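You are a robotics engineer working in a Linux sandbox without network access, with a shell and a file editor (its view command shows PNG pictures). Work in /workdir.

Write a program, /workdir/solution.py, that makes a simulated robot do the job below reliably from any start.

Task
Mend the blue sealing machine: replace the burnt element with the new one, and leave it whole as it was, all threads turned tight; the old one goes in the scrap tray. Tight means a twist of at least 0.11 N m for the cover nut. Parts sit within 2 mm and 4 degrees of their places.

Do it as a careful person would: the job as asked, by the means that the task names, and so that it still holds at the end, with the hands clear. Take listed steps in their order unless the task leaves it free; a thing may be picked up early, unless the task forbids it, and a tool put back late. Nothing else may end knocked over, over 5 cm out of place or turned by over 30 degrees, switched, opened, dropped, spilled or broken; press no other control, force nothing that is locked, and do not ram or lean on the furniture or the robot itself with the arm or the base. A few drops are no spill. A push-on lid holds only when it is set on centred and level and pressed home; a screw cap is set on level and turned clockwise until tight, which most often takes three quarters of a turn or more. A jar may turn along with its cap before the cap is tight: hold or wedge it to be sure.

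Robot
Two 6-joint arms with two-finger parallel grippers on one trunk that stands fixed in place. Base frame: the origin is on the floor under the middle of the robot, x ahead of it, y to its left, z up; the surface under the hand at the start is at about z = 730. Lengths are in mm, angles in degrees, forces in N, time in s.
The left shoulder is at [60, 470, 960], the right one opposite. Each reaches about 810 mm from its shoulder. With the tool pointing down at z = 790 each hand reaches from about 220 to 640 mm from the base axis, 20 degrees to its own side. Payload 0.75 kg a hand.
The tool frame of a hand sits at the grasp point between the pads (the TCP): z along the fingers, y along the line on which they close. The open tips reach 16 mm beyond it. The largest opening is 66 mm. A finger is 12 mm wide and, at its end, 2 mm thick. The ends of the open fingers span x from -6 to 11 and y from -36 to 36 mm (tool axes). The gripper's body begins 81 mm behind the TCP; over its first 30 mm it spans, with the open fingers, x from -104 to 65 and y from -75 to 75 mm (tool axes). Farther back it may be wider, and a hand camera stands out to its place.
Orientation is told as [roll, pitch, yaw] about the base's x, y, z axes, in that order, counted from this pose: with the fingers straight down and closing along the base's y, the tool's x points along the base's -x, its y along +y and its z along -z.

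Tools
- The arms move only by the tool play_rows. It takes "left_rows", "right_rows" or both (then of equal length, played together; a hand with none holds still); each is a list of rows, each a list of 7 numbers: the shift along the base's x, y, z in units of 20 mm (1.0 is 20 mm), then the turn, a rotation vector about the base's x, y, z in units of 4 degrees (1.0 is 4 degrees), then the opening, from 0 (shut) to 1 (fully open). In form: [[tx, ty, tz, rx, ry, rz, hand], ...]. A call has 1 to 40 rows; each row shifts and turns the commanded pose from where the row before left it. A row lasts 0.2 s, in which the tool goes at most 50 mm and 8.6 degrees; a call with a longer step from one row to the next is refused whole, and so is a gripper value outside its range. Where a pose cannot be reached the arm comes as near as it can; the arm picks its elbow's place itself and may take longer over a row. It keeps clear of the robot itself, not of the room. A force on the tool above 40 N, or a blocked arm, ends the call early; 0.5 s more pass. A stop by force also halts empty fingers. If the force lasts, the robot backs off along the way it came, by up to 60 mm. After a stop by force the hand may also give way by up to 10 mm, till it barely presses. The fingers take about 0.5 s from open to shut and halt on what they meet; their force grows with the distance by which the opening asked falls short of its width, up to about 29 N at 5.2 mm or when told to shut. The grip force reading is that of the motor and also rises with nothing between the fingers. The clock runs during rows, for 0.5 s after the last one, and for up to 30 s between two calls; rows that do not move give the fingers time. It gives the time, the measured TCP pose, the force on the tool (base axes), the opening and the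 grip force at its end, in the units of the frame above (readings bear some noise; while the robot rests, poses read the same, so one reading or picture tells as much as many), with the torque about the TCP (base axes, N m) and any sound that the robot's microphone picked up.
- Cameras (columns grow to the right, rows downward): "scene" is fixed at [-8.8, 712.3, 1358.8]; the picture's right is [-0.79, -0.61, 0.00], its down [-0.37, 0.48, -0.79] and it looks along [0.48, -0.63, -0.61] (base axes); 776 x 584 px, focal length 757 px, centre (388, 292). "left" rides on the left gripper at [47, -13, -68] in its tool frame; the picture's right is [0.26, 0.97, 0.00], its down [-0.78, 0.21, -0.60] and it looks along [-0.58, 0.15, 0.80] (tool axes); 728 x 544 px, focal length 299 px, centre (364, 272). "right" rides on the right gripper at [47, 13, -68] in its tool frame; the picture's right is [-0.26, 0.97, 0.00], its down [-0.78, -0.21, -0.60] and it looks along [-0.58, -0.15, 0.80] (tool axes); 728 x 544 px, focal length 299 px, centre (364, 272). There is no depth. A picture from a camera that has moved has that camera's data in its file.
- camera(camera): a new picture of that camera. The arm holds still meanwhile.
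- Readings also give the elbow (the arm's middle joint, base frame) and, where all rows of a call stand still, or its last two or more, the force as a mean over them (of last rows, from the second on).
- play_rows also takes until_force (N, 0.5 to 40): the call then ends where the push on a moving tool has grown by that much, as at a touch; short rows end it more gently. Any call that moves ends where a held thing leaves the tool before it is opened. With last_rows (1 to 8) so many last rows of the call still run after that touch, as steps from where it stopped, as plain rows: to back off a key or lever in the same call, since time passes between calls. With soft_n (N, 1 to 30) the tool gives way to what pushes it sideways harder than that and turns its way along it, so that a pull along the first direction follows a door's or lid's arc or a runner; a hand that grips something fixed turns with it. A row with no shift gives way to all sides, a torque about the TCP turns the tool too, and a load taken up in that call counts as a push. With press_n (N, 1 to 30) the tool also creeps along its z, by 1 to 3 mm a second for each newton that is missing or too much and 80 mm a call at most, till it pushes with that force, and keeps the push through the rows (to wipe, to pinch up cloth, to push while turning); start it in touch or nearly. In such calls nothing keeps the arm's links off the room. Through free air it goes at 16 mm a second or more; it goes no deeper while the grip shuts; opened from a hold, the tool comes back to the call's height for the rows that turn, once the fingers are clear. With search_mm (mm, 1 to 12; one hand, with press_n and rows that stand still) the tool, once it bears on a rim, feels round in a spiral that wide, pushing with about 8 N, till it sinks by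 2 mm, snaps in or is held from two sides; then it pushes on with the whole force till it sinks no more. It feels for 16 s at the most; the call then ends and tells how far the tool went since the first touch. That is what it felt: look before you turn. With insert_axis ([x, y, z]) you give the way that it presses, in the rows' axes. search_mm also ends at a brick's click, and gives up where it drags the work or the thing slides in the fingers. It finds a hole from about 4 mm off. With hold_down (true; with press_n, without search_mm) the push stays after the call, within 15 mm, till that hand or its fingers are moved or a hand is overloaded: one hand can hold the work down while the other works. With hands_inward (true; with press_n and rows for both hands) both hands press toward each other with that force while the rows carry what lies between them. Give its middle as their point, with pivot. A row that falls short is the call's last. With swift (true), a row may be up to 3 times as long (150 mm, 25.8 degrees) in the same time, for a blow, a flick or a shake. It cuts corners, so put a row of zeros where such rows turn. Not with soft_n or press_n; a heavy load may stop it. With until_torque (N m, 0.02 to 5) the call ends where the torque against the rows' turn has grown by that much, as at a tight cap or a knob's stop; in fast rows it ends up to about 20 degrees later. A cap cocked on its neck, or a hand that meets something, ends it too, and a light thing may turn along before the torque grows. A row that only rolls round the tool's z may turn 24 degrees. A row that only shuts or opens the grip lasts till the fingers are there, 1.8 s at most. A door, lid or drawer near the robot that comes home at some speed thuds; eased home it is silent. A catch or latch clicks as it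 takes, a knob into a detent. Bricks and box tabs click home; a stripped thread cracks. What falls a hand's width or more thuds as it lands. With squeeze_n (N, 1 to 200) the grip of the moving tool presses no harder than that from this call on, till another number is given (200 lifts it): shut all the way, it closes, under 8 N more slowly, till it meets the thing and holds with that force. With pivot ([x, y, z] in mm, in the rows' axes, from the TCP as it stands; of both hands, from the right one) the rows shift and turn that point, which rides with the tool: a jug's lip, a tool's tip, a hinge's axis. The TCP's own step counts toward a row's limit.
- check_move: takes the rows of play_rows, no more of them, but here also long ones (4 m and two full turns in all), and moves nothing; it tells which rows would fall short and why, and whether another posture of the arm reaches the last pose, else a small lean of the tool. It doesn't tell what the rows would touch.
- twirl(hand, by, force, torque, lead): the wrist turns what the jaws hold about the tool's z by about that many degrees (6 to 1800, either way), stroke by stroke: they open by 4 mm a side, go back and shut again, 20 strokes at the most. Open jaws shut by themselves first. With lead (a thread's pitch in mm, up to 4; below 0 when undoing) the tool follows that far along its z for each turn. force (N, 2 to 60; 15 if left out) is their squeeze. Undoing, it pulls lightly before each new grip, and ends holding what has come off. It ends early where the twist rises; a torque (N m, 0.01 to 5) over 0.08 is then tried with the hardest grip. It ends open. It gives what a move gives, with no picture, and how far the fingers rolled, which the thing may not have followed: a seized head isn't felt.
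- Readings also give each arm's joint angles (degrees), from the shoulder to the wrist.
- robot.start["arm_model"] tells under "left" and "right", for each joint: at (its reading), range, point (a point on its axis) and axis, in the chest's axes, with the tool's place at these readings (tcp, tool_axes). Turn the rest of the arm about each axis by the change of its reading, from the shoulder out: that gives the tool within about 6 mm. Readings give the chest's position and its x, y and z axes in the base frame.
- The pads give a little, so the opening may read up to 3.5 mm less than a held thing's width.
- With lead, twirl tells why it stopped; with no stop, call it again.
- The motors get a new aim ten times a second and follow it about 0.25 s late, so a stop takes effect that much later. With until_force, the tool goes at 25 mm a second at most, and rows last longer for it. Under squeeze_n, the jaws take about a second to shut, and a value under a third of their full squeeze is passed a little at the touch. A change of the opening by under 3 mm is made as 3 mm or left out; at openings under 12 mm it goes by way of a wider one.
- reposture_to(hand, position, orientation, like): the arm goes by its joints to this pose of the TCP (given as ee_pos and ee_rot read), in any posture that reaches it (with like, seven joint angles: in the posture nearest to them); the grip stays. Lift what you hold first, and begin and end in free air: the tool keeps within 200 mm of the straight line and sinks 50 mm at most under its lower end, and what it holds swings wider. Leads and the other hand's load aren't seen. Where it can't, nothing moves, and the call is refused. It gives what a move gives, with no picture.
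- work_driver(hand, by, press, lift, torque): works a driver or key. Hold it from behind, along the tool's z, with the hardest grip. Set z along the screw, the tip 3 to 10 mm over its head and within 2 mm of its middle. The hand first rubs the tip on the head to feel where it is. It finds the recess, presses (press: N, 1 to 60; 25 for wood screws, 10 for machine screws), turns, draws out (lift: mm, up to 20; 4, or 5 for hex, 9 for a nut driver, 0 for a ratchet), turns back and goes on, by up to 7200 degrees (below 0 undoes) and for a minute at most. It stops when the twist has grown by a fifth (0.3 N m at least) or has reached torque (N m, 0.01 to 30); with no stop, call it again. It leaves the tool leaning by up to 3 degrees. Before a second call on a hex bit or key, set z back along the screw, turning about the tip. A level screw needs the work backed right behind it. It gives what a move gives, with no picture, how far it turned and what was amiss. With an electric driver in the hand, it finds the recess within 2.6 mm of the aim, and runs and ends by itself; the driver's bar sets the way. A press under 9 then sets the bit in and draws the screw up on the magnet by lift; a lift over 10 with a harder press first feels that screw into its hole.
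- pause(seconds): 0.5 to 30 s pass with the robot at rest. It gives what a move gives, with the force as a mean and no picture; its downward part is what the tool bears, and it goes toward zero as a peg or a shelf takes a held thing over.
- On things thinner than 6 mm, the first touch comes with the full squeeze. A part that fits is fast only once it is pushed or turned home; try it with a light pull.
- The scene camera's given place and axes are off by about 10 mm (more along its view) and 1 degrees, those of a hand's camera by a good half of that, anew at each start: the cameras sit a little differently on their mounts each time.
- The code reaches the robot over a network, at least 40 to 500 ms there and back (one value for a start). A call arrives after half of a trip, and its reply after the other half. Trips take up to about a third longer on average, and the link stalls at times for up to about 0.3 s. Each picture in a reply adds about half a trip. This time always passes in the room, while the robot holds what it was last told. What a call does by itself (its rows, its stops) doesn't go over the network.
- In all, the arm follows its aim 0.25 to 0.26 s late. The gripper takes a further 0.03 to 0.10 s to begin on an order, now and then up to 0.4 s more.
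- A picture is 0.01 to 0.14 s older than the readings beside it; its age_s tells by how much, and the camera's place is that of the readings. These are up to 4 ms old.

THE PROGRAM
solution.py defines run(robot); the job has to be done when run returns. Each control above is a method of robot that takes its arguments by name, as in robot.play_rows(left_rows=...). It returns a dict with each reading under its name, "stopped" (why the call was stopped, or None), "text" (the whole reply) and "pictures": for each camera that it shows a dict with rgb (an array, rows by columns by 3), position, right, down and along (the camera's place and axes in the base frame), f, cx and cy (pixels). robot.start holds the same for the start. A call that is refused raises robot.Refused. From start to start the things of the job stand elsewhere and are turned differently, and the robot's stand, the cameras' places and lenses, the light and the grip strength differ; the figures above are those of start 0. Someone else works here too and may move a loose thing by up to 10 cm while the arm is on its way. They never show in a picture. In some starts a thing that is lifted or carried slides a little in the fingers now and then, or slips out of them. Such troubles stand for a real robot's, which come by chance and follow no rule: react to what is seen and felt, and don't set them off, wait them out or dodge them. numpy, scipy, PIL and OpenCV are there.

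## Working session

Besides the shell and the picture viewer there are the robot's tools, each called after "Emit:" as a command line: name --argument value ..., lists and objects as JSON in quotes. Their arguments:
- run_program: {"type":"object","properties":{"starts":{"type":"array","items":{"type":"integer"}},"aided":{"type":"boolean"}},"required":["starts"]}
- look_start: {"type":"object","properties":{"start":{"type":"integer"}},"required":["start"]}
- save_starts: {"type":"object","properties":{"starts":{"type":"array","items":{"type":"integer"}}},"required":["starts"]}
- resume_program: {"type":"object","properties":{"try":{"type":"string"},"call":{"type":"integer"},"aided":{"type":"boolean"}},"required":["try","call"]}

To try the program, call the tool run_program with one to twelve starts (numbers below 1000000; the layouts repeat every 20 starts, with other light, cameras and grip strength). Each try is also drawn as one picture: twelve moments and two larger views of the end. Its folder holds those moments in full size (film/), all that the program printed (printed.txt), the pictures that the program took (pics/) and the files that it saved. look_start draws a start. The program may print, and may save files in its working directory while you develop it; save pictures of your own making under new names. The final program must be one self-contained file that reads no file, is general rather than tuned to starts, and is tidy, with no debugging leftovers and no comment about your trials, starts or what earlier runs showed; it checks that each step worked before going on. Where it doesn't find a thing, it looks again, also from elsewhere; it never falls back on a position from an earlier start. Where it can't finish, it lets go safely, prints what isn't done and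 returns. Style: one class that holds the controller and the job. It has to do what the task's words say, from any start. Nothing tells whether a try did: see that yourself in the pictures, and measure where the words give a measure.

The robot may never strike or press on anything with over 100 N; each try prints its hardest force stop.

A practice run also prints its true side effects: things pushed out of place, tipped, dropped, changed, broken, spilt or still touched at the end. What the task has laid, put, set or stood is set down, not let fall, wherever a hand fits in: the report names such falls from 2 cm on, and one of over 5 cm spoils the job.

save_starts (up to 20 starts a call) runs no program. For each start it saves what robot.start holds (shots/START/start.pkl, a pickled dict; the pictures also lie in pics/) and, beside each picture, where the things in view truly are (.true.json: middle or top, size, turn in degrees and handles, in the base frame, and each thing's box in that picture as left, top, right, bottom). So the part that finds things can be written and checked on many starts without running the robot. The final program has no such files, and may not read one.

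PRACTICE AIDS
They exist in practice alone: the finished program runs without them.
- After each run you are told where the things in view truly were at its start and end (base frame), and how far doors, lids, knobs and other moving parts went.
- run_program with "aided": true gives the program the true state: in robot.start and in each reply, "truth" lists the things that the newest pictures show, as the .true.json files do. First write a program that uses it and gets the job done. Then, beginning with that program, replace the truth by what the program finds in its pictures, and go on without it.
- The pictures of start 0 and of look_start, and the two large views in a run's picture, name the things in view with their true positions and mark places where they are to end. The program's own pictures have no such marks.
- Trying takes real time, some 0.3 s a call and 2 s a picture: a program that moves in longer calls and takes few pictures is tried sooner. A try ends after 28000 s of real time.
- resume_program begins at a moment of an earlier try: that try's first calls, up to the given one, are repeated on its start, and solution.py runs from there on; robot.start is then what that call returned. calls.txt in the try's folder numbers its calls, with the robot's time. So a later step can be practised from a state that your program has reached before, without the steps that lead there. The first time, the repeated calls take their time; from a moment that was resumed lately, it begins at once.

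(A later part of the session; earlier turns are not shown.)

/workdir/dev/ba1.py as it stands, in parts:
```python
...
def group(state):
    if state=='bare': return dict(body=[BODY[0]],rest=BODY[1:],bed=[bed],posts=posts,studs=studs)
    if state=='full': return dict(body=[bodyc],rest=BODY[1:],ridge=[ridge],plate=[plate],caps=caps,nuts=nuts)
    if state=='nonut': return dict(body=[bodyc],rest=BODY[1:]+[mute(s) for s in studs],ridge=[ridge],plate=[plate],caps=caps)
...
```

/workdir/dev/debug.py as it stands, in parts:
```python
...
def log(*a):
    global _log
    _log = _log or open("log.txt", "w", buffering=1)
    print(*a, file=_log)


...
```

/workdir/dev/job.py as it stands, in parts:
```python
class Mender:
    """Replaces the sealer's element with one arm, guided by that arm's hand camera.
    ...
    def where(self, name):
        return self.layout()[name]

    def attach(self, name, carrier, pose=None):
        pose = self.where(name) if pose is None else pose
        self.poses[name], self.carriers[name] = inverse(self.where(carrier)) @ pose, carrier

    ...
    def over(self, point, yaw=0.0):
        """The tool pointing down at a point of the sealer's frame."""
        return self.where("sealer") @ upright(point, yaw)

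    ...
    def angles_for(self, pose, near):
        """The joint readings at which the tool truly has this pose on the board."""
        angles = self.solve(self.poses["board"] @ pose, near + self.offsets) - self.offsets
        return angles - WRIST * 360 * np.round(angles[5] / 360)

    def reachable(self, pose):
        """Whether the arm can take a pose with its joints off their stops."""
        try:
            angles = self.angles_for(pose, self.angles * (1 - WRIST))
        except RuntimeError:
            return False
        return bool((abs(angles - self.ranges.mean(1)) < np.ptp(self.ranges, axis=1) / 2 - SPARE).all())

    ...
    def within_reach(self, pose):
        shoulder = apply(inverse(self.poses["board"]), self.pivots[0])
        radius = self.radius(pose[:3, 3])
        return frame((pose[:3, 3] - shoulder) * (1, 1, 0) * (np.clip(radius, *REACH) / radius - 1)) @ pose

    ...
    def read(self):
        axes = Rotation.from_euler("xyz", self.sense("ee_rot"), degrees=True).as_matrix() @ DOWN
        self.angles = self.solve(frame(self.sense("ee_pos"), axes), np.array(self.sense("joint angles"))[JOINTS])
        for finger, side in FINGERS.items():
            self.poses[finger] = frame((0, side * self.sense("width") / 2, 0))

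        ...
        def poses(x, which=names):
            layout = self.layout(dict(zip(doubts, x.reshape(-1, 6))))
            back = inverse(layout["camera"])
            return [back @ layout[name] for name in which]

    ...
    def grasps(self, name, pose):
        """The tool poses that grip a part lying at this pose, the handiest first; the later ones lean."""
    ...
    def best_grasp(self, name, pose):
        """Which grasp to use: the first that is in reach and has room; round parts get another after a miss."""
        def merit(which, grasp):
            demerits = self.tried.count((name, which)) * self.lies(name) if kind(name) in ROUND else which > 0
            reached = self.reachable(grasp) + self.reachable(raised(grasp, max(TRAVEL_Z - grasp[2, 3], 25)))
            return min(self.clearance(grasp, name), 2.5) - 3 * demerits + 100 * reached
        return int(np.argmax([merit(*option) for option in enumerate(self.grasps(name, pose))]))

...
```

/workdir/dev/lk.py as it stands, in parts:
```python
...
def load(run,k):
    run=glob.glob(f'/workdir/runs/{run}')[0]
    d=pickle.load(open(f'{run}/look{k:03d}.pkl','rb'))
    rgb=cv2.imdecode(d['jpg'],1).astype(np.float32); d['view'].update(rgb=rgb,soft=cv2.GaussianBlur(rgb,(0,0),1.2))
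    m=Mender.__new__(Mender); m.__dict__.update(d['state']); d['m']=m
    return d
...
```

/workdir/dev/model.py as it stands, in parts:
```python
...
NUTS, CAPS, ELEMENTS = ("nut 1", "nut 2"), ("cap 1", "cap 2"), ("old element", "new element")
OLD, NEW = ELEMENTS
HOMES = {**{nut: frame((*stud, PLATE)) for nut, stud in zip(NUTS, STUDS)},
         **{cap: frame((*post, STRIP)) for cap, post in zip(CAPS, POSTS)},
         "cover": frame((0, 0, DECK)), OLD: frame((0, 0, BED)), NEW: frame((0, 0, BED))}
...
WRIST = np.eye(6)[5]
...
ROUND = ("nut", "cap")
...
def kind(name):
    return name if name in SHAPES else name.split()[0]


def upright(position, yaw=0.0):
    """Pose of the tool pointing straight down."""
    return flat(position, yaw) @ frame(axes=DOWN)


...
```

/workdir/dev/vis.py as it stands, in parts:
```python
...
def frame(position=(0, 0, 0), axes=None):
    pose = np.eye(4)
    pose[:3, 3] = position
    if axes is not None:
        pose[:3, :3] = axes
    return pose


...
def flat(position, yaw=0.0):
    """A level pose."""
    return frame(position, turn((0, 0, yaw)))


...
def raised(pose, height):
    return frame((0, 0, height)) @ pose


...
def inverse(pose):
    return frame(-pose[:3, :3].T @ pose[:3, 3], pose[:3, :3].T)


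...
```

Emit:
run_program --starts '[612,613,614,615,616,617,618,619,627,628,630,638]' --aided true

```text
start 612: the program ran to its end; ended at 1604 s after 704 calls; force stops 0; side effects: none; picture: runs/079_start612/film.png
truly, at the start (base frame, mm): new element middle [265.0, 300.0, 756.0], turned -90.0 degrees; non-stick cover middle [380.0, 190.0, 803.0], turned -90.0 degrees; terminal cap middle [380.0, 278.0, 815.0], turned -90.0 degrees; terminal cap middle [380.0, 102.0, 815.0], turned -90.0 degrees; cover nut middle [352.0, 232.0, 807.0], turned -90.0 degrees; cover nut middle [408.0, 148.0, 807.0], turned -90.0 degrees; burnt element middle [380.0, 190.0, 805.0], turned -90.0 degrees; scrap tray top [260.0, 20.0, 744.0], turned -90.0 degrees; blue sealing machine middle [376.0, 190.0, 794.0], turned -90.0 degrees; sealer repair work board middle [305.0, 170.0, 742.0], turned -90.0 degrees; kitchen scale tare button middle [464.0, 795.0, 779.0], slid to -0.0 (shut 0.0, open 2.0); sealer repair leaflet middle [633.0, 169.0, 863.0], turned -91.0 degrees
truly, at the end (base frame, mm): new element middle [378.0, 192.0, 805.0], turned -89.0 degrees; non-stick cover middle [378.0, 192.0, 803.0], turned -89.0 degrees; terminal cap middle [377.0, 280.0, 815.0], turned -89.0 degrees; terminal cap middle [379.0, 104.0, 815.0], turned 26.0 degrees; cover nut middle [349.0, 233.0, 807.0], turned 109.0 degrees; cover nut middle [406.0, 150.0, 807.0], turned 76.0 degrees; burnt element middle [260.0, 18.0, 746.0], turned -90.0 degrees; scrap tray top [260.0, 20.0, 744.0], turned -90.0 degrees; blue sealing machine middle [373.0, 192.0, 794.0], turned -89.0 degrees; sealer repair work board middle [305.0, 170.0, 742.0], turned -90.0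 degrees; sealing machine arm middle [381.0, -61.0, 843.0], turned to 178.0 degrees (shut 0.0, open 178.0); scrap tray middle [260.0, 20.0, 751.0], turned -90.0 degrees; sealer repair leaflet middle [633.0, 169.0, 863.0], turned -91.0 degrees
truly, parts that move: kitchen scale tare button slides from 0 (shut) to 2 (open) mm: -0 at the start, -0 to -0 on the way, -0 at the end; sealing machine arm turns from 0 (shut) to 178 (open) degrees: 178 at the start, 178 to 178 on the way, 178 at the end
mishap t=587 call 256 park cover a move was stopped in row 26 (left hand): the held thing left the tool; the commanded pose
mishap t=915 call 401 fit cap 2 the cap 2 is not where it was
The sealer is mended.

start 613: the program ran to its end; ended at 1452 s after 730 calls; force stops 0; side effects: none; picture: runs/079_start613/film.png
truly, at the start (base frame, mm): new element middle [265.0, 300.0, 756.0], turned -90.0 degrees; non-stick cover middle [380.0, 190.0, 803.0], turned -90.0 degrees; terminal cap middle [380.0, 278.0, 815.0], turned -90.0 degrees; terminal cap middle [380.0, 102.0, 815.0], turned -90.0 degrees; cover nut middle [352.0, 232.0, 807.0], turned -90.0 degrees; cover nut middle [408.0, 148.0, 807.0], turned -90.0 degrees; burnt element middle [380.0, 190.0, 805.0], turned -90.0 degrees; blue sealing machine middle [376.0, 190.0, 794.0], turned -90.0 degrees; sealer repair work board middle [305.0, 170.0, 742.0], turned -90.0 degrees
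truly, at the end (base frame, mm): new element middle [379.0, 192.0, 805.0], turned -90.0 degrees; non-stick cover middle [379.0, 193.0, 803.0], turned -90.0 degrees; terminal cap middle [378.0, 280.0, 815.0], turned -90.0 degrees; terminal cap middle [379.0, 104.0, 815.0], turned -98.0 degrees; cover nut middle [350.0, 234.0, 807.0], turned 67.0 degrees; cover nut middle [407.0, 150.0, 807.0], turned 98.0 degrees; blue sealing machine middle [374.0, 192.0, 794.0], turned -90.0 degrees; sealer repair work board middle [305.0, 170.0, 742.0], turned -90.0 degrees; sealing machine arm middle [379.0, -60.0, 843.0], turned to 178.0 degrees (shut 0.0, open 178.0); scrap tray middle [260.0, 20.0, 751.0], turned -90.0 degrees; sealer repair leaflet middle [643.0, 155.0, 863.0], turned -80.0 degrees
truly, parts that move: sealing machine arm turns from 0 (shut) to 178 (open) degrees: 178 at the start, 178 to 178 on the way, 178 at the end; kitchen scale tare button slides from 0 (shut) to 2 (open) mm: -0 at the start, -0 to -0 on the way, -0 at the end
The sealer is mended.

start 614: the program ran to its end; ended at 1356 s after 717 calls; force stops 0; side effects: none; picture: runs/079_start614/film.png
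truly, at the start (base frame, mm): new element middle [265.0, 300.0, 756.0], turned -90.0 degrees; non-stick cover middle [380.0, 190.0, 803.0], turned -90.0 degrees; terminal cap middle [380.0, 278.0, 815.0], turned -90.0 degrees; terminal cap middle [380.0, 102.0, 815.0], turned -90.0 degrees; cover nut middle [352.0, 232.0, 807.0], turned -90.0 degrees; cover nut middle [408.0, 148.0, 807.0], turned -90.0 degrees; burnt element middle [380.0, 190.0, 805.0], turned -90.0 degrees; scrap tray top [260.0, 20.0, 744.0], turned -90.0 degrees; sealing machine arm middle [380.0, -62.0, 843.0], turned to 178.0 degrees (shut 0.0, open 178.0); scrap tray middle [260.0, 20.0, 751.0], turned -90.0 degrees; blue sealing machine middle [376.0, 190.0, 794.0], turned -90.0 degrees; sealer repair work board middle [305.0, 170.0, 742.0], turned -90.0 degrees; sealer repair leaflet middle [600.0, 150.0, 863.0], turned -90.0 degrees
truly, at the end (base frame, mm): new element middle [378.0, 192.0, 805.0], turned -89.0 degrees; non-stick cover middle [379.0, 192.0, 803.0], turned -89.0 degrees; terminal cap middle [378.0, 280.0, 815.0], turned -88.0 degrees; terminal cap middle [379.0, 104.0, 815.0], turned -89.0 degrees; cover nut middle [350.0, 233.0, 807.0], turned 122.0 degrees; cover nut middle [407.0, 150.0, 807.0], turned 78.0 degrees; blue sealing machine middle [374.0, 192.0, 794.0], turned -89.0 degrees; sealer repair work board middle [305.0, 170.0, 742.0], turned -90.0 degrees; sealer repair leaflet middle [600.0, 150.0, 863.0], turned -90.0 degrees; sealing machine arm middle [381.0, -61.0, 843.0], turned to 178.0 degrees (shut 0.0, open 178.0); scrap tray middle [260.0, 20.0, 751.0], turned -90.0 degrees
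truly, parts that move: sealing machine arm turns from 0 (shut) to 178 (open) degrees: 178 at the start, 178 to 178 on the way, 178 at the end; kitchen scale tare button slides from 0 (shut) to 2 (open) mm: -0 at the start, -0 to -0 on the way, -0 at the end
The sealer is mended.

start 615: the program ran to its end; ended at 1292 s after 693 calls; force stops 0; side effects: none; picture: runs/079_start615/film.png
truly, at the start (base frame, mm): new element middle [265.0, 300.0, 756.0], turned -90.0 degrees; non-stick cover middle [380.0, 190.0, 803.0], turned -90.0 degrees; terminal cap middle [380.0, 278.0, 815.0], turned -90.0 degrees; terminal cap middle [380.0, 102.0, 815.0], turned -90.0 degrees; cover nut middle [352.0, 232.0, 807.0], turned -90.0 degrees; cover nut middle [408.0, 148.0, 807.0], turned -90.0 degrees; burnt element middle [380.0, 190.0, 805.0], turned -90.0 degrees; scrap tray top [260.0, 20.0, 744.0], turned -90.0 degrees; sealing machine arm middle [380.0, -63.0, 843.0], turned to 178.0 degrees (shut 0.0, open 178.0); scrap tray middle [260.0, 20.0, 751.0], turned -90.0 degrees; blue sealing machine middle [376.0, 190.0, 794.0], turned -90.0 degrees; sealer repair work board middle [305.0, 170.0, 742.0], turned -90.0 degrees; sealer repair leaflet middle [630.0, 228.0, 863.0], turned -99.0 degrees
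truly, at the end (base frame, mm): new element middle [379.0, 192.0, 805.0], turned -90.0 degrees; non-stick cover middle [378.0, 193.0, 803.0], turned -90.0 degrees; terminal cap middle [378.0, 280.0, 815.0], turned -66.0 degrees; terminal cap middle [379.0, 104.0, 815.0], turned -106.0 degrees; cover nut middle [351.0, 234.0, 807.0], turned 107.0 degrees; cover nut middle [407.0, 150.0, 807.0], turned 111.0 degrees; burnt element middle [261.0, 17.0, 746.0], turned -90.0 degrees; scrap tray top [260.0, 20.0, 744.0], turned -90.0 degrees; blue sealing machine middle [374.0, 192.0, 794.0], turned -90.0 degrees; sealer repair work board middle [305.0, 170.0, 742.0], turned -90.0 degrees; sealing machine arm middle [380.0, -61.0, 843.0], turned to 178.0 degrees (shut 0.0, open 178.0); scrap tray middle [260.0, 20.0, 751.0], turned -90.0 degrees; sealer repair leaflet middle [630.0, 228.0, 863.0], turned -99.0 degrees
truly, parts that move: sealing machine arm turns from 0 (shut) to 178 (open) degrees: 178 at the start, 178 to 178 on the way, 178 at the end; kitchen scale tare button slides from 0 (shut) to 2 (open) mm: -0 at the start, -0 to -0 on the way, -0 at the end
The sealer is mended.

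start 616: the program ran to its end; ended at 1379 s after 703 calls; force stops 0; side effects: none; picture: runs/079_start616/film.png
truly, at the start (base frame, mm): new element middle [265.0, 300.0, 756.0], turned -90.0 degrees; non-stick cover middle [380.0, 190.0, 803.0], turned -90.0 degrees; terminal cap middle [380.0, 278.0, 815.0], turned -90.0 degrees; terminal cap middle [380.0, 102.0, 815.0], turned -90.0 degrees; cover nut middle [352.0, 232.0, 807.0], turned -90.0 degrees; cover nut middle [408.0, 148.0, 807.0], turned -90.0 degrees; burnt element middle [380.0, 190.0, 805.0], turned -90.0 degrees; scrap tray top [260.0, 20.0, 744.0], turned -90.0 degrees; sealing machine arm middle [380.0, -63.0, 843.0], turned to 178.0 degrees (shut 0.0, open 178.0); scrap tray middle [260.0, 20.0, 751.0], turned -90.0 degrees; blue sealing machine middle [376.0, 190.0, 794.0], turned -90.0 degrees; sealer repair work board middle [305.0, 170.0, 742.0], turned -90.0 degrees; sealer repair leaflet middle [623.0, 157.0, 863.0], turned -91.0 degrees
truly, at the end (base frame, mm): new element middle [379.0, 192.0, 805.0], turned -90.0 degrees; non-stick cover middle [380.0, 191.0, 803.0], turned -90.0 degrees; terminal cap middle [379.0, 279.0, 815.0], turned -89.0 degrees; terminal cap middle [380.0, 103.0, 815.0], turned -90.0 degrees; cover nut middle [351.0, 233.0, 807.0], turned 92.0 degrees; cover nut middle [407.0, 149.0, 807.0], turned 99.0 degrees; burnt element middle [260.0, 20.0, 746.0], turned -90.0 degrees; scrap tray top [259.0, 20.0, 744.0], turned -90.0 degrees; blue sealing machine middle [375.0, 191.0, 794.0], turned -90.0 degrees; sealer repair work board middle [305.0, 170.0, 742.0], turned -90.0 degrees; sealing machine arm middle [380.0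, -61.0, 843.0], turned to 178.0 degrees (shut 0.0, open 178.0); scrap tray middle [259.0, 20.0, 751.0], turned -90.0 degrees; sealer repair leaflet middle [623.0, 157.0, 863.0], turned -91.0 degrees
truly, parts that move: sealing machine arm turns from 0 (shut) to 178 (open) degrees: 178 at the start, 178 to 178 on the way, 178 at the end; kitchen scale tare button slides from 0 (shut) to 2 (open) mm: -0 at the start, -0 to -0 on the way, -0 at the end
The sealer is mended.

start 617: the program ran to its end; ended at 1293 s after 695 calls; force stops 0; side effects: none; picture: runs/079_start617/film.png
truly, at the start (base frame, mm): new element middle [265.0, 300.0, 756.0], turned -90.0 degrees; non-stick cover middle [380.0, 190.0, 803.0], turned -90.0 degrees; terminal cap middle [380.0, 278.0, 815.0], turned -90.0 degrees; terminal cap middle [380.0, 102.0, 815.0], turned -90.0 degrees; cover nut middle [352.0, 232.0, 807.0], turned -90.0 degrees; cover nut middle [408.0, 148.0, 807.0], turned -90.0 degrees; burnt element middle [380.0, 190.0, 805.0], turned -90.0 degrees; scrap tray top [260.0, 20.0, 744.0], turned -90.0 degrees; sealing machine arm middle [380.0, -63.0, 843.0], turned to 178.0 degrees (shut 0.0, open 178.0); scrap tray middle [260.0, 20.0, 751.0], turned -90.0 degrees; blue sealing machine middle [376.0, 190.0, 794.0], turned -90.0 degrees; sealer repair work board middle [305.0, 170.0, 742.0], turned -90.0 degrees; sealer repair leaflet middle [634.0, 166.0, 863.0], turned -95.0 degrees
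truly, at the end (base frame, mm): new element middle [378.0, 192.0, 805.0], turned -90.0 degrees; non-stick cover middle [379.0, 192.0, 803.0], turned -90.0 degrees; terminal cap middle [378.0, 280.0, 815.0], turned -90.0 degrees; terminal cap middle [379.0, 104.0, 815.0], turned -88.0 degrees; cover nut middle [351.0, 234.0, 807.0], turned 128.0 degrees; cover nut middle [407.0, 150.0, 807.0], turned 118.0 degrees; blue sealing machine middle [374.0, 192.0, 794.0], turned -90.0 degrees; sealer repair work board middle [305.0, 170.0, 742.0], turned -90.0 degrees; sealing machine arm middle [380.0, -61.0, 843.0], turned to 178.0 degrees (shut 0.0, open 178.0); scrap tray middle [260.0, 20.0, 751.0], turned -90.0 degrees; sealer repair leaflet middle [634.0, 166.0, 863.0], turned -95.0 degrees
truly, parts that move: sealing machine arm turns from 0 (shut) to 178 (open) degrees: 178 at the start, 178 to 178 on the way, 178 at the end; kitchen scale tare button slides from 0 (shut) to 2 (open) mm: -0 at the start, -0 to -0 on the way, -0 at the end
The sealer is mended.

start 618: the program ran to its end; ended at 1507 s after 728 calls; force stops 0; side effects: none; picture: runs/079_start618/film.png
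truly, at the start (base frame, mm): new element middle [315.0, -50.0, 756.0], turned -90.0 degrees; non-stick cover middle [430.0, -160.0, 803.0], turned -90.0 degrees; terminal cap middle [430.0, -72.0, 815.0], turned -90.0 degrees; terminal cap middle [430.0, -248.0, 815.0], turned -90.0 degrees; cover nut middle [402.0, -118.0, 807.0], turned -90.0 degrees; cover nut middle [458.0, -202.0, 807.0], turned -90.0 degrees; burnt element middle [430.0, -160.0, 805.0], turned -90.0 degrees; scrap tray top [310.0, -330.0, 744.0], turned -90.0 degrees; sealing machine arm middle [430.0, -413.0, 843.0], turned to 178.0 degrees (shut 0.0, open 178.0); blue sealing machine middle [425.0, -160.0, 794.0], turned -90.0 degrees; sealer repair work board middle [355.0, -180.0, 742.0], turned -90.0 degrees; scrap tray middle [310.0, -330.0, 751.0], turned -90.0 degrees; sealer repair leaflet middle [675.0, -180.0, 863.0], turned -83.0 degrees
truly, at the end (base frame, mm): new element middle [426.0, -161.0, 805.0], turned -88.0 degrees; non-stick cover middle [426.0, -162.0, 803.0], turned -89.0 degrees; terminal cap middle [424.0, -73.0, 815.0], turned -90.0 degrees; terminal cap middle [429.0, -249.0, 815.0], turned -89.0 degrees; cover nut middle [397.0, -120.0, 807.0], turned 124.0 degrees; cover nut middle [456.0, -202.0, 807.0], turned 121.0 degrees; burnt element middle [310.0, -330.0, 746.0], turned -90.0 degrees; scrap tray top [310.0, -330.0, 744.0], turned -90.0 degrees; blue sealing machine middle [422.0, -161.0, 794.0], turned -88.0 degrees; sealer repair work board middle [355.0, -180.0, 742.0], turned -90.0 degrees; sealing machine arm middle [433.0, -413.0, 843.0], turned to 178.0 degrees (shut 0.0, open 178.0); scrap tray middle [310.0, -330.0, 751.0], turned -90.0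 degrees; sealer repair leaflet middle [675.0, -180.0, 863.0], turned -83.0 degrees; marker pen middle [510.0, 630.0, 769.0], turned -172.0 degrees; kitchen scale middle [600.0, 500.0, 769.0], turned -90.0 degrees
truly, parts that move: sealing machine arm turns from 0 (shut) to 178 (open) degrees: 178 at the start, 178 to 178 on the way, 178 at the end; kitchen scale tare button slides from 0 (shut) to 2 (open) mm: -0 at the start, -0 to -0 on the way, -0 at the end
The sealer is mended.

start 619: the program ran to its end; ended at 1515 s after 712 calls; force stops 0; side effects: none; picture: runs/079_start619/film.png
truly, at the start (base frame, mm): new element middle [315.0, -50.0, 756.0], turned -90.0 degrees; non-stick cover middle [430.0, -160.0, 803.0], turned -90.0 degrees; terminal cap middle [430.0, -72.0, 815.0], turned -90.0 degrees; terminal cap middle [430.0, -248.0, 815.0], turned -90.0 degrees; cover nut middle [402.0, -118.0, 807.0], turned -90.0 degrees; cover nut middle [458.0, -202.0, 807.0], turned -90.0 degrees; burnt element middle [430.0, -160.0, 805.0], turned -90.0 degrees; scrap tray top [310.0, -330.0, 744.0], turned -90.0 degrees; sealing machine arm middle [430.0, -412.0, 843.0], turned to 178.0 degrees (shut 0.0, open 178.0); blue sealing machine middle [426.0, -160.0, 794.0], turned -90.0 degrees; sealer repair work board middle [355.0, -180.0, 742.0], turned -90.0 degrees; scrap tray middle [310.0, -330.0, 751.0], turned -90.0 degrees; sealer repair leaflet middle [680.0, -131.0, 863.0], turned -95.0 degrees
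truly, at the end (base frame, mm): new element middle [428.0, -162.0, 805.0], turned -89.0 degrees; non-stick cover middle [428.0, -162.0, 803.0], turned -89.0 degrees; terminal cap middle [427.0, -73.0, 815.0], turned -89.0 degrees; terminal cap middle [429.0, -249.0, 815.0], turned -90.0 degrees; cover nut middle [399.0, -120.0, 807.0], turned 117.0 degrees; cover nut middle [457.0, -203.0, 807.0], turned 116.0 degrees; burnt element middle [309.0, -331.0, 746.0], turned -90.0 degrees; scrap tray top [310.0, -330.0, 744.0], turned -90.0 degrees; blue sealing machine middle [424.0, -161.0, 794.0], turned -89.0 degrees; sealer repair work board middle [355.0, -180.0, 742.0], turned -90.0 degrees; sealing machine arm middle [432.0, -414.0, 843.0], turned to 178.0 degrees (shut 0.0, open 178.0); scrap tray middle [310.0, -330.0, 751.0], turned -90.0 degrees; sealer repair leaflet middle [680.0, -131.0, 863.0], turned -95.0 degrees; kitchen scale tare button middle [514.0, 445.0, 779.0], slid to -0.0 (shut 0.0, open 2.0); marker pen middle [510.0, 630.0, 769.0], turned -172.0 degrees; kitchen scale middle [600.0, 500.0, 769.0], turned -90.0 degrees
truly, parts that move: sealing machine arm turns from 0 (shut) to 178 (open) degrees: 178 at the start, 178 to 178 on the way, 178 at the end; kitchen scale tare button slides from 0 (shut) to 2 (open) mm: -0 at the start, -0 to -0 on the way, -0 at the end
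The sealer is mended.

start 627: the program ran to its end; ended at 1437 s after 722 calls; force stops 0; side effects: none; picture: runs/079_start627/film.png
truly, at the start (base frame, mm): new element middle [315.0, -50.0, 756.0], turned -90.0 degrees; non-stick cover middle [430.0, -160.0, 803.0], turned -90.0 degrees; terminal cap middle [430.0, -72.0, 815.0], turned -90.0 degrees; terminal cap middle [430.0, -248.0, 815.0], turned -90.0 degrees; cover nut middle [402.0, -118.0, 807.0], turned -90.0 degrees; cover nut middle [458.0, -202.0, 807.0], turned -90.0 degrees; burnt element middle [430.0, -160.0, 805.0], turned -90.0 degrees; scrap tray top [310.0, -330.0, 744.0], turned -90.0 degrees; sealing machine arm middle [430.0, -413.0, 843.0], turned to 178.0 degrees (shut 0.0, open 178.0); blue sealing machine middle [425.0, -160.0, 794.0], turned -90.0 degrees; sealer repair work board middle [355.0, -180.0, 742.0], turned -90.0 degrees; scrap tray middle [310.0, -330.0, 751.0], turned -90.0 degrees; sealer repair leaflet middle [673.0, -128.0, 863.0], turned -95.0 degrees
truly, at the end (base frame, mm): new element middle [428.0, -161.0, 805.0], turned -89.0 degrees; non-stick cover middle [427.0, -162.0, 803.0], turned -90.0 degrees; terminal cap middle [428.0, -73.0, 815.0], turned -89.0 degrees; terminal cap middle [429.0, -249.0, 815.0], turned -89.0 degrees; cover nut middle [400.0, -119.0, 807.0], turned 112.0 degrees; cover nut middle [456.0, -203.0, 807.0], turned 66.0 degrees; burnt element middle [309.0, -329.0, 746.0], turned -90.0 degrees; scrap tray top [310.0, -330.0, 744.0], turned -90.0 degrees; blue sealing machine middle [424.0, -161.0, 794.0], turned -90.0 degrees; sealer repair work board middle [355.0, -180.0, 742.0], turned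 -90.0 degrees; sealing machine arm middle [430.0, -413.0, 843.0], turned to 178.0 degrees (shut 0.0, open 178.0); scrap tray middle [310.0, -330.0, 751.0], turned -90.0 degrees; sealer repair leaflet middle [673.0, -128.0, 863.0], turned -95.0 degrees; kitchen scale middle [600.0, 500.0, 769.0], turned -90.0 degrees
truly, parts that move: sealing machine arm turns from 0 (shut) to 178 (open) degrees: 178 at the start, 178 to 178 on the way, 178 at the end; kitchen scale tare button slides from 0 (shut) to 2 (open) mm: -0 at the start, -0 to -0 on the way, -0 at the end
The sealer is mended.

start 628: the program ran to its end; ended at 1526 s after 708 calls; force stops 0; side effects: none; picture: runs/079_start628/film.png
truly, at the start (base frame, mm): new element middle [315.0, -50.0, 756.0], turned -90.0 degrees; non-stick cover middle [430.0, -160.0, 803.0], turned -90.0 degrees; terminal cap middle [430.0, -72.0, 815.0], turned -90.0 degrees; terminal cap middle [430.0, -248.0, 815.0], turned -90.0 degrees; cover nut middle [402.0, -118.0, 807.0], turned -90.0 degrees; cover nut middle [458.0, -202.0, 807.0], turned -90.0 degrees; burnt element middle [430.0, -160.0, 805.0], turned -90.0 degrees; scrap tray top [310.0, -330.0, 744.0], turned -90.0 degrees; sealing machine arm middle [430.0, -412.0, 843.0], turned to 178.0 degrees (shut 0.0, open 178.0); blue sealing machine middle [426.0, -160.0, 794.0], turned -90.0 degrees; sealer repair work board middle [355.0, -180.0, 742.0], turned -90.0 degrees; scrap tray middle [310.0, -330.0, 751.0], turned -90.0 degrees; sealer repair leaflet middle [691.0, -180.0, 863.0], turned -99.0 degrees
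truly, at the end (base frame, mm): new element middle [428.0, -160.0, 805.0], turned -90.0 degrees; non-stick cover middle [429.0, -159.0, 803.0], turned -89.0 degrees; terminal cap middle [427.0, -72.0, 815.0], turned -90.0 degrees; terminal cap middle [429.0, -248.0, 815.0], turned -89.0 degrees; cover nut middle [400.0, -119.0, 807.0], turned 113.0 degrees; cover nut middle [457.0, -202.0, 807.0], turned 118.0 degrees; burnt element middle [311.0, -331.0, 746.0], turned -90.0 degrees; scrap tray top [310.0, -330.0, 744.0], turned -90.0 degrees; blue sealing machine middle [424.0, -160.0, 794.0], turned -89.0 degrees; sealer repair work board middle [355.0, -180.0, 742.0], turned -90.0 degrees; sealing machine arm middle [432.0, -413.0, 843.0], turned to 178.0 degrees (shut 0.0, open 178.0); scrap tray middle [310.0, -330.0, 751.0], turned -90.0 degrees; kitchen scale tare button middle [514.0, 445.0, 779.0], slid to -0.0 (shut 0.0, open 2.0); sealer repair leaflet middle [691.0, -180.0, 863.0], turned -99.0 degrees; marker pen middle [510.0, 630.0, 769.0], turned -172.0 degrees; kitchen scale middle [600.0, 500.0, 769.0], turned -90.0 degrees
truly, parts that move: sealing machine arm turns from 0 (shut) to 178 (open) degrees: 178 at the start, 178 to 178 on the way, 178 at the end; kitchen scale tare button slides from 0 (shut) to 2 (open) mm: -0 at the start, -0 to -0 on the way, -0 at the end
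The sealer is mended.

start 630: the program ran to its end; ended at 1605 s after 712 calls; force stops 0; side effects: none; picture: runs/079_start630/film.png
truly, at the start (base frame, mm): new element middle [315.0, -50.0, 756.0], turned -90.0 degrees; non-stick cover middle [430.0, -160.0, 803.0], turned -90.0 degrees; terminal cap middle [430.0, -72.0, 815.0], turned -90.0 degrees; terminal cap middle [430.0, -248.0, 815.0], turned -90.0 degrees; cover nut middle [402.0, -118.0, 807.0], turned -90.0 degrees; cover nut middle [458.0, -202.0, 807.0], turned -90.0 degrees; burnt element middle [430.0, -160.0, 805.0], turned -90.0 degrees; scrap tray top [310.0, -330.0, 744.0], turned -90.0 degrees; sealing machine arm middle [430.0, -413.0, 843.0], turned to 178.0 degrees (shut 0.0, open 178.0); blue sealing machine middle [425.0, -160.0, 794.0], turned -90.0 degrees; sealer repair work board middle [355.0, -180.0, 742.0], turned -90.0 degrees; scrap tray middle [310.0, -330.0, 751.0], turned -90.0 degrees; sealer repair leaflet middle [695.0, -189.0, 863.0], turned -98.0 degrees
truly, at the end (base frame, mm): new element middle [429.0, -161.0, 805.0], turned -89.0 degrees; non-stick cover middle [428.0, -160.0, 803.0], turned -89.0 degrees; terminal cap middle [428.0, -73.0, 815.0], turned -89.0 degrees; terminal cap middle [430.0, -249.0, 815.0], turned -89.0 degrees; cover nut middle [400.0, -119.0, 807.0], turned 129.0 degrees; cover nut middle [457.0, -202.0, 807.0], turned 113.0 degrees; burnt element middle [310.0, -329.0, 746.0], turned -90.0 degrees; scrap tray top [310.0, -330.0, 744.0], turned -90.0 degrees; blue sealing machine middle [424.0, -161.0, 794.0], turned -89.0 degrees; sealer repair work board middle [355.0, -180.0, 742.0], turned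 -90.0 degrees; sealing machine arm middle [431.0, -413.0, 843.0], turned to 178.0 degrees (shut 0.0, open 178.0); scrap tray middle [310.0, -330.0, 751.0], turned -90.0 degrees; sealer repair leaflet middle [695.0, -189.0, 863.0], turned -98.0 degrees; marker pen middle [510.0, 630.0, 769.0], turned -172.0 degrees; kitchen scale middle [600.0, 500.0, 769.0], turned -90.0 degrees
truly, parts that move: sealing machine arm turns from 0 (shut) to 178 (open) degrees: 178 at the start, 178 to 178 on the way, 178 at the end; kitchen scale tare button slides from 0 (shut) to 2 (open) mm: -0 at the start, -0 to -0 on the way, -0 at the end
The sealer is mended.

start 638: the program ran to its end; ended at 1699 s after 794 calls; force stops 0; side effects: none; picture: runs/079_start638/film.png
truly, at the start (base frame, mm): new element middle [315.0, -50.0, 756.0], turned -90.0 degrees; non-stick cover middle [430.0, -160.0, 803.0], turned -90.0 degrees; terminal cap middle [430.0, -72.0, 815.0], turned -90.0 degrees; terminal cap middle [430.0, -248.0, 815.0], turned -90.0 degrees; cover nut middle [402.0, -118.0, 807.0], turned -90.0 degrees; cover nut middle [458.0, -202.0, 807.0], turned -90.0 degrees; burnt element middle [430.0, -160.0, 805.0], turned -90.0 degrees; scrap tray top [310.0, -330.0, 744.0], turned -90.0 degrees; blue sealing machine middle [426.0, -160.0, 794.0], turned -90.0 degrees; sealing machine arm middle [430.0, -412.0, 843.0], turned to 178.0 degrees (shut 0.0, open 178.0); sealer repair work board middle [355.0, -180.0, 742.0], turned -90.0 degrees; scrap tray middle [310.0, -330.0, 751.0], turned -90.0 degrees; sealer repair leaflet middle [675.0, -179.0, 863.0], turned -83.0 degrees
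truly, at the end (base frame, mm): new element middle [427.0, -162.0, 805.0], turned -89.0 degrees; non-stick cover middle [427.0, -162.0, 803.0], turned -89.0 degrees; terminal cap middle [425.0, -73.0, 815.0], turned -89.0 degrees; terminal cap middle [429.0, -249.0, 815.0], turned -116.0 degrees; cover nut middle [399.0, -120.0, 807.0], turned 118.0 degrees; cover nut middle [456.0, -202.0, 807.0], turned 96.0 degrees; burnt element middle [310.0, -330.0, 746.0], turned -90.0 degrees; scrap tray top [310.0, -330.0, 744.0], turned -90.0 degrees; blue sealing machine middle [423.0, -161.0, 794.0], turned -89.0 degrees; sealer repair work board middle [355.0, -180.0, 742.0], turned -90.0 degrees; sealing machine arm middle [433.0, -413.0, 843.0], turned to 178.0 degrees (shut 0.0, open 178.0); scrap tray middle [310.0, -330.0, 751.0], turned -90.0 degrees; sealer repair leaflet middle [675.0, -179.0, 863.0], turned -83.0 degrees; marker pen middle [510.0, 630.0, 769.0], turned -172.0 degrees; kitchen scale middle [600.0, 500.0, 769.0], turned -90.0 degrees
truly, parts that move: sealing machine arm turns from 0 (shut) to 178 (open) degrees: 178 at the start, 178 to 178 on the way, 178 at the end; kitchen scale tare button slides from 0 (shut) to 2 (open) mm: -0 at the start, -0 to -0 on the way, -0 at the end
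mishap t=768 call 364 fit new element a move was stopped in row 7 (right hand): the held thing left the tool; the commanded pose
mishap t=1083 call 498 fit cover a move was stopped in row 20 (right hand): the held thing left the tool; the commanded pos
The sealer is mended.
```

```bash
cd /workdir; python3 dev/summ.py 079 | cut -c1-420; awk '/checkpoint fit_cover/{f=1} f' runs/079_start617/log.txt | grep -E "rise|after|wrench" | cut -c1-200 | head -34
```

```text
start612 pnut1:98/u/8r0.2>6.4 pnut2:113/u/9r0.0>5.2 STOP(the held thing left th) !a move was stopped in row 26 pcov:23 pcap1:24 pcap2:27 sold:28 fnew:29 fcap1:27 !the cap 2 is not where it wa fcap2:36 fcov:25 tnut1:117/wwTss/7r5.9>1.0 tnut2:121/wwTss/7r5.9>0.4 isea:7
start613 pnut1:96/u/8r0.5>6.6 pnut2:119/u/9r-0.1>6.0 pcov:25 pcap1:27 pcap2:27 sold:30 fnew:40 fcap1:23 fcap2:24 fcov:26 tnut1:130/wwwTss/7r6.6>1.4 tnut2:127/wwTss/7r5.7>0.3 isea:7
start614 pnut1:106/u/8r0.7>6.6 pnut2:117/u/9r-0.1>6.1 pcov:23 pcap1:26 pcap2:26 sold:29 fnew:29 fcap1:25 fcap2:25 fcov:31/F24 tnut1:118/wwTss/7r6.6>1.7 tnut2:126/wwTss/7r6.1>0.6 isea:7
start615 pnut1:102/u/8r0.9>7.1 pnut2:104/u/8r-0.0>6.2 pcov:23 pcap1:25 pcap2:25 sold:32 fnew:31 fcap1:22 fcap2:26 fcov:26 tnut1:120/wwTss/7r6.6>2.1 tnut2:121/wwTss/7r6.1>0.6 isea:7
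start616 pnut1:98/u/8r0.4>6.6 pnut2:104/u/8r0.1>6.3 pcov:23 pcap1:26 pcap2:25 sold:31 fnew:30 fcap1:27 fcap2:27 fcov:29 tnut1:125/wwTss/7r6.2>1.3 tnut2:122/wwTss/7r5.8>0.3 isea:7
start617 pnut1:105/u/8r0.7>6.8 pnut2:102/u/8r0.1>6.2 pcov:23 pcap1:25 pcap2:25/F20 sold:29 fnew:33 fcap1:22 fcap2:27 fcov:27 tnut1:117/wwTss/7r6.6>1.6 tnut2:124/wwTss/7r6.0>0.4 isea:7
start618 pnut1:105/u/8r0.5>6.8 pnut2:115/u/8r0.1>6.3 pcov:27 pcap1:24 pcap2:28 sold:29 fnew:31 fcap1:24 fcap2:29 fcov:29 tnut1:130/wwTss/7r5.9>0.9 tnut2:121/wwTss/7r6.1>0.3 isea:7
start619 pnut1:102/u/8r-0.1>6.2 pnut2:107/u/8r-0.1>6.2 pcov:26 pcap1:28 pcap2:26 sold:29 fnew:32 fcap1:25 fcap2:27 fcov:30 tnut1:121/wwTss/7r6.2>0.4 tnut2:123/wwTss/7r5.8>0.2 isea:7
start627 pnut1:99/u/8r-0.0>6.2 pnut2:118/u/9r-0.0>5.6 pcov:24 pcap1:27 pcap2:27 sold:31 fnew:30 fcap1:25 fcap2:26 fcov:34 tnut1:122/wwTss/7r6.0>1.2 tnut2:123/wwTss/7r5.8>0.3 isea:7
start628 pnut1:102/u/8r0.1>6.5 pnut2:102/u/8r-0.0>6.4 pcov:24 pcap1:27 pcap2:24 sold:31/F20 fnew:31 fcap1:25 fcap2:25 fcov:30 tnut1:123/wwTss/7r6.2>0.9 tnut2:128/wwwTss/7r5.9>0.3 isea:7
start630 pnut1:108/u/8r-0.3>6.7 pnut2:101/u/8r-0.1>6.0 pcov:26 pcap1:25 pcap2:23 sold:29 fnew:34 fcap1:26 fcap2:26 fcov:29 tnut1:129/wwwTss/7r6.0>1.0 tnut2:120/wwTss/7r5.9>0.3 isea:7
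start638 pnut1:104/u/8r-0.3>6.2 pnut2:107/u/8r-0.1>6.2 pcov:25 pcap1:26 pcap2:27 sold:29 STOP(the held thing left th) !a move was stopped in row 7  fnew:85 fcap1:25 fcap2:28 STOP(thud | stopped in row ) thud | stopped !a move was stopped in row 20 fcov:47 tnut1:131/wwTss/7r6.2>2.0 tnut2:124/wwTss/7r5.8>0.3 isea:7
   rise 6.56 [[352.0, 232.0, 813.0, 154.0, 0], [305.0, 275.0, 748.0, 145.0, 0]] [[375.0, 190.0, 794.0, -90.0, 0]]
   rise 5.62 [[352.0, 232.0, 813.0, -175.0, 0], [305.0, 275.0, 748.0, 145.0, 0]] [[375.0, 190.0, 794.0, -90.0, 0]]
   rise 4.95 [[352.0, 232.0, 812.0, -148.0, 0], [305.0, 275.0, 748.0, 145.0, 0]] [[375.0, 190.0, 794.0, -90.0, 0]]
   rise 4.19 [[352.0, 232.0, 811.0, -123.0, 0], [305.0, 275.0, 748.0, 145.0, 0]] [[375.0, 190.0, 794.0, -90.0, 0]]
   rise 3.20 [[352.0, 232.0, 810.0, -97.0, 0], [305.0, 275.0, 748.0, 145.0, 0]] [[375.0, 190.0, 794.0, -90.0, 0]]
   rise 2.49 [[352.0, 232.0, 809.0, -69.0, 0], [305.0, 275.0, 748.0, 145.0, 0]] [[375.0, 190.0, 794.0, -90.0, 0]]
   rise 1.65 [[352.0, 232.0, 808.0, -42.0, 0], [305.0, 275.0, 748.0, 145.0, 0]] [[375.0, 190.0, 794.0, -90.0, 0]]
   wrench -80 False [ 3.09 -0.73 21.34]
   wrench -80 False [ 0.96 -0.6  21.62]
   wrench -80 True [ 1.69 -1.17 21.7 ]
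   after nut 1 -80 [[351.0, 233.0, 807.0, 135.0, 0], [305.0, 275.0, 748.0, 145.0, 0]] [[374.0, 191.0, 794.0, -90.0, 0]]
   wrench -24 False [ 0.84 -1.18 22.66]
   after nut 1 -24 [[351.0, 233.0, 807.0, 129.0, 0], [305.0, 275.0, 748.0, 145.0, 0]] [[374.0, 191.0, 794.0, -90.0, 0]]
   wrench -24 False [ 2.8  -0.67 22.3 ]
   after nut 1 -24 [[351.0, 233.0, 807.0, 128.0, 0], [305.0, 275.0, 748.0, 145.0, 0]] [[374.0, 191.0, 794.0, -90.0, 0]]
   rise 6.00 [[351.0, 233.0, 807.0, 128.0, 0], [407.0, 149.0, 813.0, 146.0, 0]] [[374.0, 191.0, 794.0, -90.0, 0]]
   rise 5.02 [[351.0, 233.0, 807.0, 128.0, 0], [407.0, 149.0, 813.0, 173.0, 0]] [[374.0, 191.0, 794.0, -90.0, 0]]
   rise 4.12 [[351.0, 233.0, 807.0, 128.0, 0], [407.0, 149.0, 812.0, -159.0, 0]] [[374.0, 191.0, 794.0, -90.0, 0]]
   rise 3.23 [[351.0, 233.0, 807.0, 128.0, 0], [407.0, 149.0, 811.0, -132.0, 0]] [[374.0, 191.0, 794.0, -90.0, 0]]
   rise 2.29 [[351.0, 233.0, 807.0, 128.0, 0], [407.0, 149.0, 810.0, -106.0, 0]] [[374.0, 191.0, 794.0, -90.0, 0]]
   rise 1.32 [[351.0, 233.0, 807.0, 128.0, 0], [407.0, 149.0, 809.0, -80.0, 0]] [[374.0, 191.0, 794.0, -90.0, 0]]
   rise 0.40 [[351.0, 233.0, 807.0, 128.0, 0], [407.0, 149.0, 808.0, -52.0, 0]] [[374.0, 191.0, 794.0, -90.0, 0]]
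   wrench -80 False [ 2.27 -0.14 23.47]
   wrench -80 False [ 0.99 -1.42 22.96]
   wrench -80 True [ 1.99  0.54 23.17]
   after nut 2 -80 [[351.0, 233.0, 807.0, 128.0, 0], [407.0, 150.0, 807.0, 127.0, 0]] [[374.0, 192.0, 794.0, -90.0, 0]]
   wrench -24 False [ 2.19 -0.72 24.15]
   after nut 2 -24 [[351.0, 233.0, 807.0, 128.0, 0], [407.0, 150.0, 807.0, 120.0, 0]] [[374.0, 192.0, 794.0, -90.0, 0]]
   wrench -24 False [ 3.69 -0.38 23.67]
   after nut 2 -24 [[351.0, 234.0, 807.0, 128.0, 0], [407.0, 150.0, 807.0, 118.0, 0]] [[374.0, 192.0, 794.0, -90.0, 0]]
```

```bash
cd /workdir && cat > /tmp/ang.py <<'E'
import re,glob,sys,numpy as np,ast
for f in sorted(glob.glob(f'runs/{sys.argv[1]}_*/log.txt')):
    T=open(f).read(); T=T[T.index('checkpoint fit_cover'):]
    res=[]
    for n,part in enumerate(T.split('== checkpoint tighten_nut')[:2]):
        def yaw(l):
            m=re.search(r'(\[\[.*?\]\]) (\[\[.*\]\]|\[\])',l); nuts=ast.literal_eval(m.group(1)); s=ast.literal_eval(m.group(2))[0]
            c=[q for q in nuts if q[2]>800 and (q[0]<s[0])==(n==0)]
            return c[0][3]-s[3] if c else np.nan
        L=part.split('\n')
        r=[yaw(l) for l in L if l.startswith('   rise')]; a=[yaw(l) for l in L if l.startswith('   after')]
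        res.append(' '.join('%4.0f'%((r[0]-x+90)%360-90) for x in a)+'  strokes '+' '.join('%3.0f'%((p-q)%360) for p,q in zip(r,r[1:])))
    print(f.split('/')[1][4:],' | '.join(res))
E
python3 /tmp/ang.py 079
```

```text
start612   32   40   43  strokes 331 332 334 334 335 327 |   32   45   47  strokes 332 332 332 335 334 333
start613   74   75   77  strokes 334 334 331 330 334 333 |   16   17   19  strokes 335 334 332 331 332 335
start614   21   30   31  strokes 327 333 333 333 333 334 |   34   45   47  strokes 330 332 332 333 333 326
start615   33   42   43  strokes 333 330 334 335 337 335 |   33   40   42  strokes 328 334 333 333 330 335
start616   30   41   44  strokes 330 334 335 342 335 334 |   34   42   44  strokes 338 335 334 333 333 332
start617   19   25   26  strokes 329 333 335 334 332 333 |   19   26   28  strokes 333 332 333 334 334 332
start618   16   26   27  strokes 332 333 334 333 325 336 |   19   26   28  strokes 333 334 332 334 333 333
start619   21   29   31  strokes 334 333 332 333 335 333 |   21   30   32  strokes 332 335 333 333 329 334
start627   29   38   40  strokes 330 333 336 333 323 336 |   39   41   42  strokes 334 333 330 334 335 334
start628   32   35   36  strokes 330 333 334 332 326 334 |   38   40   41  strokes 330 334 334 333 332 330
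start630   20   21   22  strokes 330 333 329 327 333 332 |   19   20   22  strokes 324 334 333 326 333 333
start638   21   28   30  strokes 332 332 334 331 326 335 |   19   28   30  strokes 334 333 330 333 337 334
```

```bash
cd /workdir && for b in 068 071 076 079; do python3 dev/summ.py $b; done | grep -oE "/w*Tss" | sort | uniq -c; awk '/checkpoint scrap_old/{f=1} /checkpoint fit_newel/{f=0} f' runs/079_start638/log.txt | grep -vE "^      \." | cut -c1-200
```

```text
      1 /wTss
     83 /wwTss
      6 /wwwTss
== checkpoint scrap_oldelement 346 733.0
look 83 [348] board:0.96/419[-0.83 -0.    0.21] sealer:0.92/171[ 0.81 -0.01  0.07] new element:0.99/248[ 0.25 -0.23 -0.34  0.02]
look 84 [351] board:0.95/415[-0.78  0.06  0.23] sealer:0.90/170[ 0.65 -0.01  0.08] new element:0.98/245[-0.18 -0.1  -0.09  0.06]
look 85 [353] board:0.98/259[ 0.   -0.09 -0.05] sealer:0.00/0[0. 0. 0.] new element:0.98/259[0.26 0.18 0.   0.07]
look 86 [357] board:0.96/260[-0.07 -0.11 -0.06] sealer:0.00/0[0. 0. 0.] new element:0.96/260[ 0.18  0.07 -0.05 -0.05]
look 87 [361] board:0.92/264[-0.08 -0.16 -0.07] sealer:0.00/0[0. 0. 0.] new element:0.92/264[-0.24  0.11 -0.06  0.08]
   [364] stopped in row 7 (right hand): the held thing left the tool; the commanded pose is now the measured one
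== MISHAP fit ('new element',) RuntimeError('a move was stopped in row 7 (right hand): the held thing left the tool; the commanded pose is now the measured one') move <- travel <- insert <- fit <- wra
   truth new(335,-45,742;-92;180) cover(323,-543,746;-88;0) cap(276,-76,748;-89;0) cap(353,-129,748;0;0) nut(272,-121,748;148;0) nut(271,-171,748;126;0) old(310,-330,746;-90;0) sealer(423,-161,794;-89
== checkpoint mishap1 364 768.0
spot 88 [370] new element in board of 2 0.86 [-95.13 116.12   0.13] yaw -1.9 tilt 0.0
spot 89 [370] new element in board of 2 0.86 [-95.25 116.08   0.51] yaw -1.9 tilt 0.0
spot 90 [370] new element in board of 4 0.86 [-95.13 116.14   0.13] yaw -1.9 tilt 0.0
look 91 [370] board:0.88/389[-0.69  0.05  0.24] sealer:0.90/172[0.4  0.09 0.05] new element:0.86/217[-0.03 -0.12 -0.16  0.06]
look 92 [372] board:0.88/395[-0.22 -0.08  0.16] sealer:0.89/163[ 0.55 -0.11  0.08] new element:0.86/232[ 0.34 -0.13 -0.2   0.03]
look 93 [375] board:0.89/389[-0.46 -0.06  0.24] sealer:0.91/156[ 0.24 -0.18  0.04] new element:0.86/233[-0.27 -0.03  0.05 -0.02]
look 94 [377] board:0.86/262[ 0.1  -0.38 -0.04] sealer:0.21/3[-0.05 -0.07  0.01] new element:0.86/259[-0.11  0.15  0.07 -0.01]
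look 95 [381] board:0.79/261[-0.01 -0.31 -0.05] sealer:0.00/0[0. 0. 0.] new element:0.79/261[ 0.11 -0.15 -0.01  0.02]
look 96 [384] board:0.69/264[ 0.04 -0.39 -0.04] sealer:0.00/0[0. 0. 0.] new element:0.69/264[-0.02  0.06  0.03  0.06]
look 97 [394] board:0.96/53[ 0.39 -0.19 -0.07] sealer:0.96/53[ 1.17  0.61 -0.03] new element:0.41/115[ 0.33 -2.29  0.19  0.16 -0.   -0.69]
spot 98 [394] new element in tool of 25 0.57 [-114.69   89.15   29.17] yaw -0.3 tilt 8.8
look 99 [394] board:0.96/53[ 0.12 -0.21 -0.08] sealer:0.96/53[0.41 0.12 0.01] new element:0.57/126[ 0.21  0.9  -0.97 -0.27  0.03 -0.07]
look 100 [403] board:0.95/400[-0.75 -0.06  0.09] sealer:0.88/163[-1.09 -0.76 -0.01] new element:1.00/236[-1.55 -2.7  -0.31 -0.31]
look 101 [406] board:0.95/413[-0.74  0.06  0.11] sealer:0.90/171[-1.   -0.62  0.07] new element:0.98/242[-0.13 -0.05 -0.08  0.06]
look 102 [408] board:0.97/259[-0.   -0.1  -0.05] sealer:0.17/4[-0.62 -1.06  0.12] new element:0.98/256[ 0.54 -0.16 -0.    0.03]
look 103 [410] board:0.97/260[ 0.04 -0.12 -0.05] sealer:0.00/0[0. 0. 0.] new element:0.97/260[-0.1   0.07  0.03 -0.03]
look 104 [414] board:0.92/264[-0.05 -0.23 -0.07] sealer:0.00/0[0. 0. 0.] new element:0.92/264[-0.17  0.13 -0.04  0.07]
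look 105 [418] board:0.99/134[-0.26  0.05  0.01] sealer:0.99/134[-1.81 -1.44 -0.04] new element:0.80/140[ 0.34  0.27  0.36  0.73 -0.01  0.47]
look 106 [431] board:0.98/452[ 0.37  0.33 -0.05] sealer:0.98/452[-0.05  0.66  0.22] new element:1.00/252[-0.27 -0.02  0.03 -0.28 -0.14]
   truth new(427,-161,805;-89;0) cover(323,-543,746;-88;0) cap(276,-76,748;-89;0) cap(353,-129,748;0;0) nut(272,-121,748;148;0) nut(271,-171,748;126;0) old(310,-330,746;-90;0) sealer(423,-161,794;-89;
```

```bash
cd /workdir && cat > /tmp/reach.py <<'E'
exec(open('/workdir/dev/lk.py').read().split("if __name__")[0])
import copy
def ck(run,name):
    d=pickle.load(open(f'/workdir/runs/{run}/{name}.pkl','rb')); m=Mender.__new__(Mender); m.__dict__.update(d['state']); return m
M={'left':ck('079_start617','survey_newelement'),'right':ck('079_start619','survey_newelement')}
def test(m,x,y):
    m=copy.deepcopy(m); m.poses['board']=flat((x,y,740),0); m.offsets=np.zeros(6)
    m.attach('trunk','board',inverse(m.poses['board']))
    m.angles=m.angles_for(m.within_reach(upright((0,0,200))),m.angles*(1-WRIST))
    bad=[]
    def ok(n,p):
        if not m.reachable(p): bad.append(n)
    ok('c0',upright((0,0,210)))
    for i,s in enumerate([(0, 0, 150, 0, 66), (0, -20, 150, 80, 30), (-10, 0, 150, 170, 50), (0, 40, 140, -90, 20),(-50, 110, 160, -40, 66), (-50, -90, 160, 20, 40), (0, 0, 130, 0, 66)]):
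        try: m.angles_for(upright(s[:3],s[3]),m.angles)
        except Exception: bad.append(f'c{i+1}')
    for n in (*NUTS,*CAPS,'cover',OLD,NEW):
        p=m.where(n); w=m.best_grasp(n,p); g=m.grasps(n,p)[w]
        ok(n[:3]+n[-1],raised(g,25))
        if w>1 and kind(n) not in ROUND: bad.append(f'[{n[:3]} lean]')
        if n==OLD:
            room=m.where('tray')@frame((0,0,4)); ok('tray',raised(room@inverse(p)@g,18))
        if n==NEW: ok('fitnew',raised(HOMES[NEW]@inverse(p)@g,25))
    ok('look',m.over((0,20,135),-90))
    return bad
for y in range(340,-361,-50):
    print(y,' | '.join('%-26s'%(','.join(test(M['left' if y>0 else 'right'],x,y)) or 'ok') for x in (330,380,430,480)))
E
python3 /tmp/reach.py 2>&1 | cut -c1-250
```

```text
340 ok                         | ok                         | ok                         | ok                        
290 ok                         | ok                         | ok                         | ok                        
240 ok                         | ok                         | ok                         | ok                        
190 ok                         | ok                         | ok                         | ok                        
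140 ok                         | ok                         | ok                         | ok                        
90 ok                         | ok                         | tray                       | c6,nut2,cap2,tray         
40 tray                       | cap2,tray                  | c6,nut2,cap2,tray          | c0,c1,c2,c3,c6,c7,nut2,cap2,covr,oldt,tray
-10 c5,cap1                    | c5,cap1                    | c0,c4,c5,nut1,cap1,look    | c0,c1,c2,c3,c4,c5,c7,nut1,nut2,cap1,covr,oldt,[new lean],look
-60 ok                         | ok                         | c5,cap1                    | c0,c4,c5,nut1,cap1,look   
-110 ok                         | ok                         | ok                         | c5,cap1                   
-160 ok                         | ok                         | ok                         | ok                        
-210 ok                         | ok                         | ok                         | ok                        
-260 ok                         | ok                         | ok                         | ok                        
-310 ok                         | ok                         | ok                         | ok                        
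-360 ok                         | ok                         | ok                         | ok                        
```

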